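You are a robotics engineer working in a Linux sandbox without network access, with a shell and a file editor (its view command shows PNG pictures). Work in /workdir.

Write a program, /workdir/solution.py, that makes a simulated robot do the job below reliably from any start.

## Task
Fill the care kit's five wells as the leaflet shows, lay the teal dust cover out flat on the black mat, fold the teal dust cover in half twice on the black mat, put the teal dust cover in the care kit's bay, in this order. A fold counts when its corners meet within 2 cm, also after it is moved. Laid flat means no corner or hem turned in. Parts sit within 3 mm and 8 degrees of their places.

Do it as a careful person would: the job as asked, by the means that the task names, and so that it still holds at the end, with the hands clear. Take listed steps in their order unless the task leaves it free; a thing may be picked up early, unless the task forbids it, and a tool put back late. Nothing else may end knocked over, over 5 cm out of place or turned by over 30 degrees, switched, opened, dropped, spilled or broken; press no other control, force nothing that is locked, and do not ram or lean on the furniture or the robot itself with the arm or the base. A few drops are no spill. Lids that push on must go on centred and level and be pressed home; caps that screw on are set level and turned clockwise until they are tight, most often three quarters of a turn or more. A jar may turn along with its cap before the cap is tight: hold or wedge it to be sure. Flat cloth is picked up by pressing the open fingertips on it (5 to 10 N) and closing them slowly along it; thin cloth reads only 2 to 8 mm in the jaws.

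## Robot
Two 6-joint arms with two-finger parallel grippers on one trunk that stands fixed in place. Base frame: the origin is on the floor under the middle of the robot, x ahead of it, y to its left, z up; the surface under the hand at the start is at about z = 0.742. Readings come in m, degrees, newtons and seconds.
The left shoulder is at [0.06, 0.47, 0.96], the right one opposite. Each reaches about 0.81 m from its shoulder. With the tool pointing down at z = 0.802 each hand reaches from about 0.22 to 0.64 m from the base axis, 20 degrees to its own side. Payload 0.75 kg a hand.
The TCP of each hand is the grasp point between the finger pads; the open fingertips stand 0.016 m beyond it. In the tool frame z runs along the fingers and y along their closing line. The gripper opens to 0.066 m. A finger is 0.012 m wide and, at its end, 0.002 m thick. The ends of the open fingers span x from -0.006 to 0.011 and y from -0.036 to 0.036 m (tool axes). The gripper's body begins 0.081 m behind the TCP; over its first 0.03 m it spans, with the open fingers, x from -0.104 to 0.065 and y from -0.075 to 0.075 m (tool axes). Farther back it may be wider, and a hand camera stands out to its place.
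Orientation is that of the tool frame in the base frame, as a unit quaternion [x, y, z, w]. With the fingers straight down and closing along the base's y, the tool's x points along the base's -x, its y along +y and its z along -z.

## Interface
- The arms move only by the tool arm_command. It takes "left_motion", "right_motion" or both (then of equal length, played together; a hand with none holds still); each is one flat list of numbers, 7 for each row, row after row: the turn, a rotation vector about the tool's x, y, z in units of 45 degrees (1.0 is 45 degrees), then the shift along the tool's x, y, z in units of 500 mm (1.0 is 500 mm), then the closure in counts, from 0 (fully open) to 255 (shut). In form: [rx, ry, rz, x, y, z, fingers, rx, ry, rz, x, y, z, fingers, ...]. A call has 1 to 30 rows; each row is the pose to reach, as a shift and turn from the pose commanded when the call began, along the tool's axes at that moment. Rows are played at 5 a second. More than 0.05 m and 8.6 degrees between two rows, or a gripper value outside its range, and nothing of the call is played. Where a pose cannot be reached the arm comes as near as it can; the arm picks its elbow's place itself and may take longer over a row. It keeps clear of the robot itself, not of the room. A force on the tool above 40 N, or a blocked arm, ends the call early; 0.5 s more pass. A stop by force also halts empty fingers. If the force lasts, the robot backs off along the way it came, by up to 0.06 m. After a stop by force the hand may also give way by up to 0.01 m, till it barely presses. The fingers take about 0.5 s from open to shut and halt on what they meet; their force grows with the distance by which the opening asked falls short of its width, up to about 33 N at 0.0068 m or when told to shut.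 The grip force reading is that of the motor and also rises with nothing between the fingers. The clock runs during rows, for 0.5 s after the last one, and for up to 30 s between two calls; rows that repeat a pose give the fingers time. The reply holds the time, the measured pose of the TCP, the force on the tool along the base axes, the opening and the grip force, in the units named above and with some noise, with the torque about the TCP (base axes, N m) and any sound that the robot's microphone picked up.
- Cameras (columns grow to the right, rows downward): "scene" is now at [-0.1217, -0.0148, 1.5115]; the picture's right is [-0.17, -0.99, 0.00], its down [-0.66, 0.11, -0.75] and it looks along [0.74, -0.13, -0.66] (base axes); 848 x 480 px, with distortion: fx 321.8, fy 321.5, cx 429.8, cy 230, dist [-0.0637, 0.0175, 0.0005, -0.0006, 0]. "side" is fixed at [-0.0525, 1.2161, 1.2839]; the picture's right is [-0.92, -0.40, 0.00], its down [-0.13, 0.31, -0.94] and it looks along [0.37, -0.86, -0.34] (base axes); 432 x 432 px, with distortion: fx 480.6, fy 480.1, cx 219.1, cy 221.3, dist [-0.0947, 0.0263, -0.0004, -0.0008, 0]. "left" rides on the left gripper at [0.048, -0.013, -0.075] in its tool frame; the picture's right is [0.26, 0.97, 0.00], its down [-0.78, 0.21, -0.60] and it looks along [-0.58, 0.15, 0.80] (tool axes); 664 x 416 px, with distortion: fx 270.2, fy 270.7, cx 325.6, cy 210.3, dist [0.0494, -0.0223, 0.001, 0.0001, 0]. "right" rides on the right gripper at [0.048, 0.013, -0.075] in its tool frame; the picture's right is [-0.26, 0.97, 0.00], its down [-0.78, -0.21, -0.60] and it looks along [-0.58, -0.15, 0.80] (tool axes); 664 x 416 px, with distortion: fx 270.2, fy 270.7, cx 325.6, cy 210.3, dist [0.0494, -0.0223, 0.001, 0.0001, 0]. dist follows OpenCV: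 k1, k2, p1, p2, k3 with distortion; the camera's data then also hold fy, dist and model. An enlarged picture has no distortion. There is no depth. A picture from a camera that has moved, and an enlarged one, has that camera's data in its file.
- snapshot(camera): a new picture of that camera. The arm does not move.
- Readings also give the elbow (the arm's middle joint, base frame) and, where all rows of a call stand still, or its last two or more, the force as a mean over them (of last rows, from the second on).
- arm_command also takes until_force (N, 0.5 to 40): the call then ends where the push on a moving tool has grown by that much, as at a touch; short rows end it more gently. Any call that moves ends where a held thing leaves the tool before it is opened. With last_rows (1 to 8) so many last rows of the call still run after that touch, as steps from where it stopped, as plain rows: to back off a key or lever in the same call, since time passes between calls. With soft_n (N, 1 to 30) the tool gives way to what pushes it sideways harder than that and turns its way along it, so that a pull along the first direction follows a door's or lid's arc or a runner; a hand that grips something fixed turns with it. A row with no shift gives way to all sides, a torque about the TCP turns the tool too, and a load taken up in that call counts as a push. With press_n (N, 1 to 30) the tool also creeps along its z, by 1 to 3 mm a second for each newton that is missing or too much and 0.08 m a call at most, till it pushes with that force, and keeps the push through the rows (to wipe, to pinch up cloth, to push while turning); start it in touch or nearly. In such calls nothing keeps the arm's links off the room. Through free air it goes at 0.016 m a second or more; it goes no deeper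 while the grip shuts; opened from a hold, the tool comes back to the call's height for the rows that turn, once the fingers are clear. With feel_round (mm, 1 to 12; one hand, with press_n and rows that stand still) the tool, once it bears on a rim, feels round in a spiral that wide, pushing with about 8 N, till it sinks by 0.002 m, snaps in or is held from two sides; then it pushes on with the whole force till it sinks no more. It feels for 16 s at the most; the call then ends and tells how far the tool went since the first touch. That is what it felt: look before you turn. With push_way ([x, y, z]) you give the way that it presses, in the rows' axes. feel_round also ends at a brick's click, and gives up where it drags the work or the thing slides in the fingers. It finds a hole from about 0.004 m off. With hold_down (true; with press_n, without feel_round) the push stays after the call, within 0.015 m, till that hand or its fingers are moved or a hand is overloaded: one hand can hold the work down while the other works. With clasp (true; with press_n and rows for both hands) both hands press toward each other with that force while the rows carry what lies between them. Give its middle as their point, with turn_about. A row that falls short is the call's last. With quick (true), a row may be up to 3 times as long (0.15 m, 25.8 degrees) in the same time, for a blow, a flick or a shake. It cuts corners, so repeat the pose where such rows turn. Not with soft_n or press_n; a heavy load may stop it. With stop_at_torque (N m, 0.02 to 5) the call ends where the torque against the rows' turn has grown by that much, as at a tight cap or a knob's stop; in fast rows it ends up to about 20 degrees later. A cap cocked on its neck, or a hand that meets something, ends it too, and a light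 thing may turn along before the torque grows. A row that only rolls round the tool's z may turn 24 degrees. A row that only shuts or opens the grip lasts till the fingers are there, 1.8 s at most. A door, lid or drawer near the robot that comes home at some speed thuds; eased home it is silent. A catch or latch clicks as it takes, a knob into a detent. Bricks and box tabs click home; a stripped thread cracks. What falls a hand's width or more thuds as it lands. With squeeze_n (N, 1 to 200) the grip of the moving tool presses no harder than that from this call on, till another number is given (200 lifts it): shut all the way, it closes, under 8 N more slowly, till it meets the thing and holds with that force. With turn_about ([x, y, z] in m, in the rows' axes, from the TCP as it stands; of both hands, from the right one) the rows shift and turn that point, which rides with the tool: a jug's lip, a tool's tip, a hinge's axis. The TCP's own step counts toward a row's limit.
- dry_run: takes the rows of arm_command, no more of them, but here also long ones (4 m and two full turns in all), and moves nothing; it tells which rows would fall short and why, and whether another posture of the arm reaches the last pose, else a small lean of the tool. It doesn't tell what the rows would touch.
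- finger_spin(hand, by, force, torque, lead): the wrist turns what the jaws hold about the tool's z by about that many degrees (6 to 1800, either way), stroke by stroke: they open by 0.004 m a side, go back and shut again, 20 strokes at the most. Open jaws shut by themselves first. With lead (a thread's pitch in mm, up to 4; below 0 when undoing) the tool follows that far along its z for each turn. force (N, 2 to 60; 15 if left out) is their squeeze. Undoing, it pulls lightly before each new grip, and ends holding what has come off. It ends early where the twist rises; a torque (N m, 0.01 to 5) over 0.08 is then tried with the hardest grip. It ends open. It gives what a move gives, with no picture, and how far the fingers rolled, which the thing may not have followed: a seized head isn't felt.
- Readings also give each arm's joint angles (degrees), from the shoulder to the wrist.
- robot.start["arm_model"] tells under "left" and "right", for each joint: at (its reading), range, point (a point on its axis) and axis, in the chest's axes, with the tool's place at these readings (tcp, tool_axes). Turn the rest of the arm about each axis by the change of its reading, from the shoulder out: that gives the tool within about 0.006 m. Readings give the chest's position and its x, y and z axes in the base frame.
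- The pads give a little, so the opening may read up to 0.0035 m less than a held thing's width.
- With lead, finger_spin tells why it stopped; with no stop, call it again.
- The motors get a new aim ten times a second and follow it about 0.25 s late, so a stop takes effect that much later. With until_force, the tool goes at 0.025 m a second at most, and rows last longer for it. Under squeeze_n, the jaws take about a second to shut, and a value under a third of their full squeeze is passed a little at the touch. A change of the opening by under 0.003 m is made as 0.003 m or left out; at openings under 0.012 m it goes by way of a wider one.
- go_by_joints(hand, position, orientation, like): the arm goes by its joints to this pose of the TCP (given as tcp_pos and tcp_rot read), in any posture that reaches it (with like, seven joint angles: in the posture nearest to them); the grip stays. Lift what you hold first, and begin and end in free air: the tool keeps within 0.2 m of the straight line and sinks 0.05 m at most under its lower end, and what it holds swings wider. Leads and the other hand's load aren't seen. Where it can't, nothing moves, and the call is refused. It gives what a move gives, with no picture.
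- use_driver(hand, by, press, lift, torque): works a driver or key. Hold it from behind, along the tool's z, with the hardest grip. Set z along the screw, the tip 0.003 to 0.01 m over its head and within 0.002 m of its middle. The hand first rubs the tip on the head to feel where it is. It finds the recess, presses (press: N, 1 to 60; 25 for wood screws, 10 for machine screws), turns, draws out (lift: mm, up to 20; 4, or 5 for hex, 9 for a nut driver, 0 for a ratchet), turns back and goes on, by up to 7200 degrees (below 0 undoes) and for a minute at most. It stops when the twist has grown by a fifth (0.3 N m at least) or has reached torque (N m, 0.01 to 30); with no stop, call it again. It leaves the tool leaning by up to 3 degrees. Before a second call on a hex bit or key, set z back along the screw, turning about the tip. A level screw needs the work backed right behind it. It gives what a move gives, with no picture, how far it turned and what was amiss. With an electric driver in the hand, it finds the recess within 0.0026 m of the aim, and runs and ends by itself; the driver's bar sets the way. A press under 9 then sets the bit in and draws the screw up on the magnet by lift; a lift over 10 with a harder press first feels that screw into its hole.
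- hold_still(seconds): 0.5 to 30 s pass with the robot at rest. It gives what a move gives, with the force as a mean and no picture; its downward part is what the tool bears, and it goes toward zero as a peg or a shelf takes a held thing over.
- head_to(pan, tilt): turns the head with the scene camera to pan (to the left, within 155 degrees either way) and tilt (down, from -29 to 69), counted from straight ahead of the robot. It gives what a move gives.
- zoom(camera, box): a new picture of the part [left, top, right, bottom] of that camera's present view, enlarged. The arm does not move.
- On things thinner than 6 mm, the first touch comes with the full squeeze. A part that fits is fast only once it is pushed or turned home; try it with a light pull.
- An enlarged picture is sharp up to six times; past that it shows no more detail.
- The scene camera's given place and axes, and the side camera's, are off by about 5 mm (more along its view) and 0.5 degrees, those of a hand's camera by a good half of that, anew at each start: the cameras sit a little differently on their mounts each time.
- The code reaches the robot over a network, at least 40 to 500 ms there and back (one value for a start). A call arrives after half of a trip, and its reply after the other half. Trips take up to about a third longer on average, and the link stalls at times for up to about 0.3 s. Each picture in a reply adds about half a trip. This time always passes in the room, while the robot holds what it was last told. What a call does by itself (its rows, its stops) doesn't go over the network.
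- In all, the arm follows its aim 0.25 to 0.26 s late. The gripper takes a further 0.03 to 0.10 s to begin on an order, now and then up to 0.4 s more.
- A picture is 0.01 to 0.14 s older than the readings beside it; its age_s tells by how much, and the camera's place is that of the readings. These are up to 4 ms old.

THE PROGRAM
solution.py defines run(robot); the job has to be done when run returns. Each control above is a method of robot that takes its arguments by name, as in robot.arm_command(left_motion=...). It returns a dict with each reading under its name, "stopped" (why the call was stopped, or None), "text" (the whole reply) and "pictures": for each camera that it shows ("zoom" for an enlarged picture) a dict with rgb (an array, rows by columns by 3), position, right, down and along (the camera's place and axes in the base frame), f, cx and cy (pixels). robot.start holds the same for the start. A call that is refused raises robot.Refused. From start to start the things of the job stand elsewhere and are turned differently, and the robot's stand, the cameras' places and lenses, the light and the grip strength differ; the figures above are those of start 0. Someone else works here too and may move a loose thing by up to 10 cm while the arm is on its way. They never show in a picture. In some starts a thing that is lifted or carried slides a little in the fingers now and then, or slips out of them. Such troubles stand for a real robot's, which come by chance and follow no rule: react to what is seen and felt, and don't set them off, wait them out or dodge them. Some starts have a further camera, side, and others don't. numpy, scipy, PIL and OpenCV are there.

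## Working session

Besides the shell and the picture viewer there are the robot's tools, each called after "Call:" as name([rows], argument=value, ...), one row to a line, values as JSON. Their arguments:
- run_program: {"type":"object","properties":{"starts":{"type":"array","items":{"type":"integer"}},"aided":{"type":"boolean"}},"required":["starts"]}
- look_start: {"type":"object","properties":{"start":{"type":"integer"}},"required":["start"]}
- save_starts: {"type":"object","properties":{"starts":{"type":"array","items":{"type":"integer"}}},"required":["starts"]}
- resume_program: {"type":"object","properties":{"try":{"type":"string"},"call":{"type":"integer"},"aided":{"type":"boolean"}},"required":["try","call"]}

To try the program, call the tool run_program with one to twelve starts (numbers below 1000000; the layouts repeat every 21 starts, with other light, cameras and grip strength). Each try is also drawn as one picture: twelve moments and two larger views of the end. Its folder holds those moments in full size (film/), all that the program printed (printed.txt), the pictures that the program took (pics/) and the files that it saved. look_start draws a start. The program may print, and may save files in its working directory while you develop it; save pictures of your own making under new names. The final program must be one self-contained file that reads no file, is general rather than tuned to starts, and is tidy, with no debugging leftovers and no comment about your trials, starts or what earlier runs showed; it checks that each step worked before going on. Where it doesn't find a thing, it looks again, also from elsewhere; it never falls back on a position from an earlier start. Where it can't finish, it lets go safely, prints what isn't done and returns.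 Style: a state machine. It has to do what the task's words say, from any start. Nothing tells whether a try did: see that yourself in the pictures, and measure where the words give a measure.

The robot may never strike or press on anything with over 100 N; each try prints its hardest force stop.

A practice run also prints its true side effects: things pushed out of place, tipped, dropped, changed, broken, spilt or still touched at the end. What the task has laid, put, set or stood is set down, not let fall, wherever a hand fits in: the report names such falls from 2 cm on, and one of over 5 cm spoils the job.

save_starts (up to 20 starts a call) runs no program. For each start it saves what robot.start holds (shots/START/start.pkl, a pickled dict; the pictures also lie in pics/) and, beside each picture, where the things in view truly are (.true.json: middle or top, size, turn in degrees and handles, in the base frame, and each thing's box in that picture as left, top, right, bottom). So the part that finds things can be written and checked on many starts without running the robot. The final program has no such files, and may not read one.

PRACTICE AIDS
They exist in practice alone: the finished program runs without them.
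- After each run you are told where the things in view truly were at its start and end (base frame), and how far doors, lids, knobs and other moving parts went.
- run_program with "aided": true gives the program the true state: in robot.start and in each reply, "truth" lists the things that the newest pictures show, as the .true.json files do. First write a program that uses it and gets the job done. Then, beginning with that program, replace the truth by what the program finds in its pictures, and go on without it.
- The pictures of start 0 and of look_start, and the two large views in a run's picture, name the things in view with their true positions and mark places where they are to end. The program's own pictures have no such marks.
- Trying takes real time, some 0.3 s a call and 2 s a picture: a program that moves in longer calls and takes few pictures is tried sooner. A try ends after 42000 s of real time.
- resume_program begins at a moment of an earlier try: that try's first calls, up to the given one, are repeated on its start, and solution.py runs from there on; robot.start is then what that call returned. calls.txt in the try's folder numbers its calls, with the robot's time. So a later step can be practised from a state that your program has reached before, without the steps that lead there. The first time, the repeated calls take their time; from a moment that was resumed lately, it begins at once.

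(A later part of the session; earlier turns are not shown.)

```bash
cd /workdir/dev; cat p8_job.py
```

```text
# ---------------------------------------------------------------- the job

class Job:
    def __init__(self, robot):
        self.rig = Rig(robot)
        self.mat = None
        self.blocks = []
        self.holder = None
        self.lays = 0
        self.cloth = None
        self.missed = []
        self.kit, self.leaflet, self.heap_block = None, [], []
        self.places, self.packed, self.tries = {}, set(), collections.Counter()
        self.number = self.move = self.load = self.head_sighting = None

    def rest_pose(self, name):
        arm = self.rig[name]
        bearing = SIDE[name] * 30
        return at(arm.shoulder[:2] + 0.28 * way(bearing), 1.06), attitude(bearing)

    def survey(self):
        rig = self.rig
        for name in HANDS:
            rig.jump(name, rig[name].posture(*self.rest_pose(name)))
        for pan, tilt in ((0, 48), (-15, 44), (15, 44), (0, 56)):
            rig.turn_head(pan, tilt)
            mat = find_mat(rig.look("scene"))
            if mat is None:
                continue
            camera = rig.enlarge(at(mat.outline(0.04), MAT_Z))
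            fitted = fit_head(camera, mat)
            if fitted is not None:
                true, self.mat = fitted
                rig.head_turn, rig.head_shift = camera.axes.T @ true.axes, (true.pos - camera.pos) @ camera.axes
                rig.head = rig.head.placed(true.axes, true.pos)
                return "calibrate"
        raise Trouble("the black mat is not in sight")

    def calibrate(self):
        rig = self.rig
        for name in HANDS:
            arm, cameras = rig[name], []
            for attempt in range(3):
                for q, _ in lookouts(arm, self.mat, 10 if attempt == 0 else 6, attempt):
                    rig.jump(name, q)
                    cameras.append(rig.look(name))
                misfit = fit_arm(arm, self.mat, cameras)
                if misfit < 0.5:
                    break
            else:
                raise Trouble(f"the {name} arm could not be calibrated")
            print(f"{name} arm calibrated to {misfit:.2f} px")
            rig.jump(name, arm.posture(*self.rest_pose(name)))
        return "next_item"

    def resting(self, names):
        """The rest poses of those of these hands that are elsewhere."""
        return {name: self.rest_pose(name) for name in names if length(self.rig[name].pose[0] - self.rest_pose(name)[0]) > 0.04}

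    def park(self, names=HANDS):
        if self.resting(names):
            travel(self.rig, self.resting(names), self.blocks)

    # ------------------------------------------------------------ filling the wells

    def on_table(self, point):
        x, y = self.mat.local(point)
        return -0.24 < x < 0.42 and abs(y) < 0.7 and all(block.aside(np.asarray(point)) > 0 for block in self.leaflet)

    def base_at(self, point):
        """The height of what would bear a thing here; None off the table."""
        if not self.on_table(point):
            return None
        if self.kit.block.aside(point) < 0:
            return FLOOR_Z if (point[:2] - self.kit.centre) @ self.kit.axes[0] > 0.035 else WELL_Z + 0.002
        return MAT_Z if (abs(self.mat.local(point)) < MAT_HALF).all() else TABLE_Z

    def around(self, number):
        """All that stands on the table, but for this item and the case."""
        return self.leaflet + self.heap_block + [block_of(ITEMS[k], place) for k, place in self.places.items() if k != number]

    def screens(self, kit):
        return [hull_points(ITEMS[k], kit.seat(k), WELL_Z - FLOOR_Z + 0.004) for k in self.packed]

    def see_half(self, side):
        corners = self.mat.place([[x, side * y] for x in (-0.24, 0.27) for y in (-0.1, 0.66)])
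        return self.rig.enlarge(np.vstack([at(corners, TABLE_Z), at(corners, TABLE_Z + 0.08)]))

    def see_kit(self):
        """Finds the case; returns the picture that shows it."""
        for side in (-1, 1, -1):
            camera = self.see_half(side)
            for guess in filter(None, (find_kit(camera, self.on_table), self.kit)):
                kit, shares = fit_kit(camera, guess, self.screens(guess))
                if shares.sum() > 1.2:
                    self.kit = kit
                    hook("kit", self, camera, shares)
                    return camera
        raise Trouble("the care kit is not in sight")

    def seated(self, camera, number):
        item, seat = ITEMS[number], self.kit.seat(number)
        sighting = sight_near(camera, item, seat, 0.0)
        if sighting is None:
            return False
        place, share = fit_place(item, [sighting], seat, np.diag([0.0007, 0.0007, 0.01]))
        hook("seated", self, number, place.foot - seat.foot, share)
        return share > 0.3 and length(place.foot - seat.foot) < 0.007

    def see_table(self):
        """Finds the leaflet, the case, the containers and the heap of the dust cover."""
        self.leaflet = self.leaflet or find_leaflet(self.rig.head, self.mat)
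        cameras = [self.see_kit()]
        self.packed = {k for k in range(len(ITEMS)) if self.seated(cameras[0], k)}
        self.places = {k: self.kit.seat(k) for k in self.packed}
        if len(self.packed) < len(ITEMS):
            cameras.append(self.see_half(1))
            hook("left", self, cameras[1])
            self.see_items(cameras)
            heaps = [find_cloth(camera) for camera in cameras]
            self.heap_block = [Heap(heap) for heap in heaps if heap is not None]
        else:
            self.heap_block = []
        self.blocks = self.around(None) + [self.kit.block]

    def see_items(self, cameras):
        for k in set(range(len(ITEMS))) - set(self.places):
            fits = [fit for fit in (find_item(camera, ITEMS[k], self.base_at) for camera in cameras) if fit]
            if fits:
                self.places[k] = max(fits, key=lambda fit: fit[0])[1]
                hook("found", self, k, fits)

    def next_item(self):
        self.park()
        self.see_table()
        waiting = [k for k in range(len(ITEMS)) if k not in self.packed and self.tries[k] < 7]
        if not waiting:
            self.heap_block = []
            self.blocks = self.around(None) + [self.kit.block]
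            return "inspect"
        self.number = waiting[0]
        self.tries[self.number] += 1
        return "plan_item" if self.number in self.places else "search"

    def search(self):
        """Looks for a container with the hand cameras, from above."""
        rig, (x, y) = self.rig, self.mat.centre
        for name, spot in (("left", (x - 0.1, y + 0.45)), ("left", (x + 0.05, y + 0.3)), ("left", (x, max(y, 0.0))),
                           ("right", (x, min(y, 0.0))), ("right", (x - 0.05, y - 0.4))):
            goal = leaned(rig[name], at(spot, 0.98), attitude(rig[name].bearing(spot), -10))
            travel(rig, {name: goal, **self.resting([OTHER[name]])}, self.blocks, FULL_OPENING)
            self.see_items([rig.look(name)])
            if self.number in self.places:
                return "plan_item"
        self.tries[self.number] += 3
        raise Trouble(f"the {ITEMS[self.number].name} is not in sight")

    def free_spots(self, item, blocks, cost):
        """Level places with room round them, the cheapest first."""
        spots = Grid(self.mat.centre - [0.17, 0.25], self.mat.centre + [0.14, 0.58], 0.02).xy.reshape(-1, 2)
        room = np.min([block.aside(spots) for block in blocks], 0) - item.radius
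        edge = abs((abs(self.mat.local(spots)) - MAT_HALF).max(1)) - item.radius
        costs = np.where((room > 0.025) & (edge > 0.006), cost(spots) + 40 * np.maximum(0.07 - room, 0), np.inf)
        return [at(spots[k], self.base_at(spots[k])) for k in np.argsort(costs)[:24] if costs[k] < np.inf]

    def moves(self):
        """Ways to get the container into its well or nearer to that, the most direct first."""
        item, place, seat = ITEMS[self.number], self.places[self.number], self.kit.seat(self.number)
        arms, others = list(self.rig.arms.values()), self.around(self.number)
        blocks = others + [self.kit.block] * bool(self.kit.block.aside(middle_of(item, place)) > 0)

        def stretch(spots):
            return sum(40 * np.maximum(length(spots - arm.shoulder[:2]) - 0.55, 0) for arm in arms) + 8 * abs(spots[:, 0] - 0.38)

        if stands(place):
            yield plan_move(arms, item, place, seat, others, True)
        for spot in self.free_spots(item, others + [self.kit.block], stretch):
            move = length(spot - place.foot) > 0.03 and plan_move(arms, item, place, Place(spot, UP), blocks)
            if move and plan_move(arms, item, move.goal, seat, others, True):
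                yield move
        near = self.free_spots(item, others + [self.kit.block],
                               lambda spots: 10 * length(spots - [0.38, np.clip(place.foot[1], -0.35, 0.45)]))[::3]
        for spot in near:
            yield plan_move(arms, item, place, Place(spot, UP), blocks)
        for spot, arm in itertools.product(near, arms):
            yield plan_move([arm], item, place, lying(item, spot, arm.bearing(spot) + 180, spot[2]), blocks)

    def plan_item(self):
        self.move = next(filter(None, self.moves()), None)
        if self.move is None:
            self.tries[self.number] += 3
            raise Trouble(f"no hand can take the {ITEMS[self.number].name} where it is")
        hook("plan", self)
        return "grasp"

    def grasp(self):
        """Looks at the container again from just above, and takes it."""
        rig, move, item, place = self.rig, self.move, ITEMS[self.number], self.places[self.number]
        name, arm, opening = move.name, rig[move.name], clear_opening(item)
        upright_on_base = place.axis[2] > 0.999 and self.kit.block.aside(place.foot) > 0
        sightings = [] if upright_on_base else [sight_near(rig.enlarge(hull_points(item, place), 12), item, place, 0.01)]
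        above = block_of(item, place).top + (0.015 if upright_on_base else 0.06)
        hover = lifted(arm, grip_pose(place, move.take, move.height, move.depth), above)
        self.blocks = self.around(None) + [self.kit.block]
        travel(rig, {name: hover, **self.resting([OTHER[name]])}, self.blocks, opening, 0.87)
        camera = rig.look(name)
        sightings.append(sight_near(camera, item, place, 0.01 if upright_on_base else 0.05))
        if None in sightings:
            raise Trouble(f"the {item.name} is no longer where it was")
        if upright_on_base:
            seen, share = fit_place(item, sightings, place, 0.01 * np.eye(3)[:2])
        else:
            seen, share = fit_place(item, sightings, place, 0.02 * np.eye(3), 15 * np.eye(3))
        hook("grasp", self, camera, place, seen, share)
        if share < 0.3:
            raise Trouble(f"the {item.name} does not stand as it did")
        self.places[self.number] = seen
        if length(middle_of(item, seen) - middle_of(item, place)) > 0.01 or seen.axis @ place.axis < 0.985:
            self.tries[self.number] += 1
            return "plan_item" if self.tries[self.number] < 7 else "next_item"
        pose = grip_pose(seen, swing_onto(place.axis, seen.axis) @ move.take, move.height, move.depth)
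        if not rig.move({name: [pose]}, 0.08):
            raise Trouble(f"the hand was stopped at the {item.name}")
        rig.settle({name: pose}, 0.0012, 2)
        for _ in range(2):
            if rig.jaws([name], 0.0, squeeze_n=SQUEEZE):
                break
        if not grips(arm, item):
            self.release(opening)
            raise Slip(f"the fingers missed the {item.name}")
        camera = rig.look(name)
        sighting = sight_near(camera, item, seen, 0.005)
        if upright_on_base and sighting is not None:
            seen = fit_place(item, [sighting], seen, 0.0004 * np.eye(3)[:2])[0]
        self.load = Load(arm, item, seen, camera)
        hook("held", self, camera)
        return "deliver"

    def bring(self, place, axes):
        """Carries the load to this place in the air."""
        load, name = self.load, self.move.name
        goal = load.pose_for(place, axes)
        goal = leaned(load.arm, goal[0] + goal[1] @ TIP, goal[1], 0.587)
        lowest = load.arm.tip[2] + 0.025
        postures = route(self.rig, {name: goal}, self.around(self.number) + [self.kit.block],
                         lowest + np.arange(0, 0.17, 0.02), load.points)
        carry_along(self.rig, postures)
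        if not load.held():
            raise Slip(f"the {load.item.name} has slipped")
        self.rig.arrive(postures)

    def deliver(self):
        """Carries the container to just above its goal, and looks how it sits in the hand."""
        move, load = self.move, self.load
        goal = self.kit.seat(self.number, WELL_Z + 0.032) if move.packs else Place(move.goal.foot + 0.02 * UP, move.goal.axis)
        self.bring(goal, move.put)
        camera = self.rig.look(move.name)
        hook("over", self, camera)
        load.review(camera)
        if not move.packs:
            return "set_down"
        grown = load.item._replace(radius=load.item.radius + 0.0015)
        kit, shares = fit_kit(camera, self.kit, self.screens(self.kit) + [hull_points(grown, load.place, -0.002)])
        hook("wells", self, kit, shares)
        if shares[self.number] > 0.4 or shares.sum() > 0.8:
            self.kit = kit
            return "insert"
        self.tries[self.number] += 1
        self.bring(Place(self.places[self.number].foot + 0.02 * UP, UP), move.take)
        self.move = move._replace(goal=self.places[self.number], put=move.take, packs=False)
        return "set_down"

    def lower(self, place, rows):
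        """Takes the load on to a place just below; returns by how much it stays above it."""
        rig, name = self.rig, self.move.name
        rig.send({name: rig.creep(name, self.load.pose_for(place, self.move.put), rows)})
        hook("lowered", self, place)
        if not self.load.held():
            raise Slip(f"the {self.load.item.name} has slipped")
        return self.load.place.foot[2] - place.foot[2]

    def release(self, opening):
        name, self.load = self.move.name, None
        self.rig.move({name: [self.rig[name].pose]}, opening=opening, squeeze_n=200)

    def set_down(self):
        goal = self.move.goal
        self.lower(Place(goal.foot + 0.006 * UP, goal.axis), 2)
        for depth in (0.002, 0.005):
            if self.lower(Place(goal.foot - depth * UP, goal.axis), 2) > 0.0015:
                break
        seen = self.load.place
        self.places[self.number] = Place(at(seen.foot, goal.foot[2]), goal.axis)
        self.release(clear_opening(ITEMS[self.number]))
        return "plan_item" if stands(goal) and self.tries[self.number] == 1 else "next_item"

    def feel_for_well(self):
        """Lets the foot of the load circle on the rim till it sinks; True if it has."""
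        rig, load, name = self.rig, self.load, self.move.name
        rig.move({name: [load.arm.pose]})
        rig.send({name: [np.r_[load.arm.aim, load.arm.grip]] * 3}, press_n=9, feel_round=4, push_way=(-load.axis).tolist())
        load.arm.aim, load.arm.adrift = load.arm.q - load.arm.play(load.arm.q)[0], True
        hook("felt", self)
        return not load.review(rig.look(name)) and load.place.foot[2] < WELL_Z - 0.003

    def insert(self):
        """Lowers the container into its well, feeling for it if it meets the rim, and presses it home."""
        rig, number, load, name = self.rig, self.number, self.load, self.move.name
        for height, rows in ((0.015, 3), (0.007, 2)):
            self.lower(self.kit.seat(number, WELL_Z + height), rows)
        rig.settle({name: load.pose_for(self.kit.seat(number, WELL_Z + 0.005), self.move.put)}, 0.0008, 2)
        blocked = any(self.lower(self.kit.seat(number, WELL_Z - depth), 2) > 0.0027 for depth in (0.0, 0.0035, 0.008))
        if not blocked or self.feel_for_well():
            for depth in (0.002, 0.005):
                if self.lower(Place(at(load.place.foot, FLOOR_Z - depth), UP), 3) > 0.002:
                    break
            camera = rig.look(name)
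            hook("home", self, camera)
            if not load.review(camera) and load.place.foot[2] < FLOOR_Z + 0.012:
                self.places[number] = self.kit.seat(number)
                self.packed.add(number)
                self.release(clear_opening(load.item, True))
                self.blocks = self.around(None) + [self.kit.block]
                return "next_item"
        self.tries[number] += 1
        if self.tries[number] >= 7:
            raise Trouble(f"the {load.item.name} does not go into its well")
        return "deliver"

    def recover_item(self):
        """Puts back what the hand still holds, and starts on the container afresh."""
        if self.load is not None and self.load.held():
            place = self.places[self.number]
            self.bring(Place(place.foot + 0.02 * UP, place.axis), self.move.take)
            self.move = self.move._replace(goal=place, put=self.move.take, packs=False)
            self.set_down()
        elif self.load is not None:
            self.release(clear_opening(self.load.item))
            self.rig.wait(2.0)
        return "next_item"

    # ------------------------------------------------------------ spreading the cloth

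    def see_cloth(self, tag):
        for grow in ((0.04, 0.08), (0.2, 0.45)):
            camera = self.rig.enlarge(at(self.mat.place((MAT_HALF + grow) * [[-1, -1], [1, -1], [1, 1], [-1, 1]]), MAT_Z))
            self.cloth = find_cloth(camera)
            hook("see", self, camera, tag)
            if self.cloth is not None and (self.holder or not self.cloth.cut_off):
                break
        if self.cloth is None:
            raise Trouble("the dust cover is not in sight")
        return self.cloth

    def lies_flat(self, cloth):
        corners = cloth.corners()
        sides = length(corners - np.roll(corners, -1, 0)) - np.tile(CLOTH, 2)
        print("flat?", round(cloth.area / CLOTH.prod(), 3), sides.round(3), abs(self.mat.local(corners)).max(0).round(3))
        return cloth.area > 0.95 * CLOTH.prod() and abs(sides).max() < 0.02 and (abs(self.mat.local(corners)) < MAT_HALF).all()

    def inspect(self):
        self.holder = None
        self.park()
        cloth = self.see_cloth("inspect")
        if self.lies_flat(cloth):
            print("the dust cover lies flat")
            return "fold_once"
        hems = cloth.long_hems()
        print("hems", [round(hem[0], 2) for hem in hems])
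        for doubt, *tips in hems:
            if doubt < 1.5 and self.lays < 4:
                pinches = self.plan_pair(cloth, tips)
                if pinches:
                    self.lays += 1
                    return "lay_flat" if self.take(pinches) else "inspect"
        self.lays = 0
        return "pick_up"

    def plan_pair(self, cloth, tips):
        """Pinches for the left and the right hand at these two tips, or None."""
        pinches = {}
        for name, tip in zip(HANDS, tips):
            pinches[name] = plan_tip_pinch(self.rig[name], cloth, tip, self.blocks)
        if None in pinches.values():
            return None
        gap = between_hands(*(plan.pose() for plan in pinches.values()))
        return pinches if gap > 0.02 else None

    def take(self, pinches):
        """Pinches the cloth; unless every hand gets hold of it, they all put it down again."""
        if len(pinch(self.rig, pinches, self.blocks)) == len(pinches):
            self.missed = []
            return True
        print("a pinch missed the dust cover")
        self.missed += [plan.point for plan in pinches.values()]
        self.put_down(pinches)
        return False

    def put_down(self, names):
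        rig = self.rig
        held = [name for name in names if holds(rig[name])]
        if held:
            rig.move({name: [leaned(rig[name], at(rig[name].tip, MAT_Z + 0.012), rig[name].pose[1], 0.585)] for name in held}, 0.1)
        let_go(rig, dict.fromkeys(names, np.zeros(2)))

    def pick_up(self):
        """Takes the tip that looks most like a corner."""
        cloth, options = self.cloth, []
        for tip, name in itertools.product(cloth.tips, HANDS):
            plan = plan_tip_pinch(self.rig[name], cloth, tip, self.blocks)
            if plan:
                missed = sum(length(point - plan.point) < 0.03 for point in self.missed)
                options.append((max(tip.angle, 100) / 20 + 10 * tip.clutter + 0.3 * plan.cost + missed, name, plan))
        if not options:
            raise Trouble("no hand can pinch the dust cover where it lies")
        _, name, plan = min(options, key=lambda option: option[0])
        if not self.take({name: plan}):
            return "inspect"
        self.holder = name
        return "trail"

    def trail(self):
        """Lets the cloth hang from one hand and trails it over the mat: what hung lowest is a corner."""
        rig, name = self.rig, self.holder
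        arm, side, middle = rig[name], SIDE[name], self.mat.centre
        spot, direction = np.array([middle[0] - 0.1, np.clip(-0.16 * side, middle[1] - 0.17, middle[1] + 0.17)]), way(72 * side)
        azimuth, tip = azimuth_of(arm.pose[1]), arm.tip
        carry(rig, {name: [upright(arm, tip + 0.12 * UP, azimuth), upright(arm, at((tip[:2] + spot) / 2, 1.1), azimuth),
                           upright(arm, at(spot, 1.27), arm.bearing(spot))]}, 0.18)
        rig.wait(1.0)
        carry(rig, {name: [upright(arm, at(spot + direction * out, z), arm.bearing(spot))
                           for out, z in ((0.1, 1.2), (0.22, 1.09), (0.33, 0.99), (0.44, 0.95))]})
        self.direction = direction
        return "take_tail"

    def tail_of(self, cloth):
        tip = min(cloth.tips, key=lambda tip: tip.point @ self.direction)
        outermost = cloth.points[np.argmin(cloth.points @ self.direction)]
        return tip if (tip.point - outermost) @ self.direction < 0.015 else cloth.tip_at(outermost)

    def take_tail(self):
        rig, name, other = self.rig, self.holder, OTHER[self.holder]
        cloth = self.see_cloth("tail")
        tail = self.tail_of(cloth)
        reach = length(at(tail.point, MAT_Z) - rig[name].tip)
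        print("tail", tail, "reach", reach)
        if reach > 0.455:
            for _ in range(3):
                plan = plan_tip_pinch(rig[other], cloth, tail, self.blocks)
                if plan is None:
                    break
                if pinch(rig, {other: plan}, self.blocks):
                    return "lay_diagonal"
                let_go(rig, {other: -self.direction})
                self.park([other])
                cloth = self.see_cloth("tail")
                tail = self.tail_of(cloth)
        self.heap(tail.point + self.direction * min(0.28, 0.7 * reach))
        for _ in range(3):
            self.park()
            cloth = self.see_cloth("tail2")
            tail = self.tail_of(cloth)
            plans = [(plan_tip_pinch(rig[hand], cloth, tail, self.blocks), hand) for hand in HANDS]
            plans = sorted((option for option in plans if option[0]), key=lambda option: option[0].cost)
            if not plans:
                break
            if self.take({plans[0][1]: plans[0][0]}):
                self.holder = plans[0][1]
                return "trail"
        return "inspect"

    def heap(self, place):
        """Sets what the holding hand has down on the mat."""
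        name, self.holder = self.holder, None
        arm = self.rig[name]
        place = self.mat.place(np.clip(self.mat.local(place), 0.07 - MAT_HALF, MAT_HALF - 0.07))
        carry(self.rig, {name: [upright(arm, at(place, MAT_Z + 0.04), azimuth_of(arm.pose[1]))]}, 0.16)
        let_go(self.rig, {name: np.zeros(2)}, 0.04)

    def carry_pair(self, steps, azimuths, speed=0.13):
        """Both hands, level with each other, through steps of (x, y, z, distance between them)."""
        carry(self.rig, {name: [upright(self.rig[name], [x, y + SIDE[name] * apart / 2, z], azimuths[name])
                                for x, y, z, apart in steps] for name in HANDS}, speed)

    def lay_diagonal(self):
        """Held by two opposite corners, the cloth lands as two triangles, with a long hem on top."""
        rig, (x, y) = self.rig, self.mat.centre + [0, 0.02]
        azimuths = {name: -45 * SIDE[name] for name in HANDS}
        middle = (rig["left"].tip + rig["right"].tip) / 2
        self.carry_pair([(x - 0.06, (middle[1] + y) / 2, 1.0, 0.38), (x - 0.12, y, 1.05, 0.44), (x - 0.2, y, 1.03, 0.475)], azimuths)
        rig.wait(0.7)
        self.carry_pair([(x - 0.19, y, 0.99, 0.475), (x + 0.04, y, 0.78, 0.475), (x + 0.09, y, 0.76, 0.475),
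                         (x + 0.1, y, 0.752, 0.475)], azimuths, 0.11)
        let_go(rig, {name: way(45 * SIDE[name]) for name in HANDS})
        return "inspect"

    def lay_flat(self):
        """Held by the ends of a long hem, the cloth hangs open and is drawn out over the mat."""
        rig, (x, y) = self.rig, self.mat.centre - [0, 0.015 * np.sign(self.mat.centre[1]) - 0.005]
        between = rig["left"].tip - rig["right"].tip
        azimuths = {name: azimuth_of(rig[name].pose[1]) + 90 - heading(between) for name in HANDS}
        middle, apart = rig["right"].tip + between / 2, CLOTH[1] - 0.024
        self.carry_pair([(middle[0] / 2 + 0.19, (middle[1] + y) / 2, 0.98, min(length(between), apart)),
                         (x - 0.13, y, 1.09, apart), (x - 0.21, y, 1.07, apart)], azimuths)
        rig.wait(0.7)
        hook("hung", self)
        self.carry_pair([(x - 0.19, y, 1.03, apart), (x + 0.03, y, 0.815, apart), (x + 0.085, y, 0.772, apart),
                         (x + 0.11, y, 0.756, apart + 0.004), (x + 0.118, y, 0.75, apart + 0.006)], azimuths, 0.1)
        let_go(rig, {name: way(30 * SIDE[name]) for name in HANDS})
        return "inspect"

    # ------------------------------------------------------------ folding and stowing

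    def fold_path(self, name, plan, goal, height):
        """Poses that take a pinched edge over to the goal without dragging the layer below."""
        span, azimuth = length(goal - plan.point), azimuth_of(plan.axes)
        return [upright(self.rig[name], at(plan.point + share * (goal - plan.point), MAT_Z + max(rise * span, height)), azimuth)
                for share, rise in ((0.14, 0.17), (0.4, 0.38), (0.6, 0.38), (0.9, 0.11), (1.0, 0.0))]

    def fold_once(self):
        """Both hands bring the far corners onto the near ones."""
        rig, cloth = self.rig, self.cloth
        near_left, far_left, far_right, near_right = (cloth.tip_at(corner) for corner in cloth.corners())
        pinches = self.plan_pair(cloth, (far_left, far_right))
        if pinches is None or not self.take(pinches):
            return "inspect"
        goals = {name: tip.point + 0.014 * tip.inward for name, tip in zip(HANDS, (near_left, near_right))}
        carry(rig, {name: self.fold_path(name, pinches[name], goals[name], 0.012) for name in HANDS}, 0.09)
        hook("folded", self, goals)
        let_go(rig, {name: way(180 - 30 * SIDE[name]) for name in HANDS})
        self.park()
        self.see_cloth("fold1")
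        return "fold_twice"

    def fold_twice(self):
        """One hand brings the middle of one end of the strip onto the other end."""
        rig, cloth = self.rig, self.cloth
        name = "left" if self.mat.centre[1] > 0 else "right"
        box = cloth.box()
        ends = [box[:2].mean(0), box[2:].mean(0)][::int(SIDE[name])]
        along = unit(ends[1] - ends[0])
        plan = plan_pinch(rig[name], cloth, ends[0] + 0.018 * along, heading(along), self.blocks, 0.044, thickness=0.004)
        if plan is None or not self.take({name: plan}):
            return None
        goal = ends[1] - 0.015 * along
        carry(rig, {name: self.fold_path(name, plan, goal, 0.016)}, 0.09)
        hook("folded", self, {name: goal})
        let_go(rig, {name: along}, 0.03)
        self.park()
        self.see_cloth("fold2")
        self.direction = along
        return "stow"

    def stow(self):
        """The right hand takes all layers by their free end and draws the packet out in the bay."""
        rig, cloth, arm = self.rig, self.cloth, self.rig["right"]
        box = cloth.box()
        ends = sorted([box[:2].mean(0), box[2:].mean(0)], key=lambda end: -end @ self.direction)
        along = unit(ends[1] - ends[0])
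        plan = plan_pinch(arm, cloth, ends[0] + 0.02 * along, heading(along), self.blocks, 0.055, thickness=0.008)
        if plan is None or not self.take({"right": plan}):
            return None
        x, y = self.bay
        azimuth = azimuth_of(plan.axes)
        turned = azimuth + wrap(-heading(along), 180)
        turned += 180 * (wrap(turned - 10) < -90) * (abs(turned + 180 - azimuth) < 120)
        carry(rig, {"right": [upright(arm, at(plan.point + 0.08 * along, 0.86), azimuth),
                              upright(arm, at(plan.point + 0.16 * along, 1.0), azimuth),
                              upright(arm, [x - 0.04, y + 0.15, 1.02], (azimuth + turned) / 2),
                              upright(arm, [x - 0.1, y, 1.0], turned)]}, 0.11)
        rig.wait(1.0)
        carry(rig, {"right": [upright(arm, [x + ahead, y, z], turned)
                              for ahead, z in ((-0.09, 0.96), (0.06, 0.8), (0.095, 0.772), (0.11, 0.762))]}, 0.09)
        let_go(rig, {"right": np.zeros(2)}, 0.035)
        self.park()
        hook("bay", self)
        return None

    def recover(self):
        """After a slip: sets down what a hand still holds, and looks afresh."""
        held = [name for name in HANDS if holds(self.rig[name])]
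        if len(held) == 1:
            self.holder = held[0]
            let_go(self.rig, {OTHER[held[0]]: np.zeros(2)})
            self.park([OTHER[held[0]]])
            return "trail"
        self.put_down(HANDS)
        return "inspect"
```

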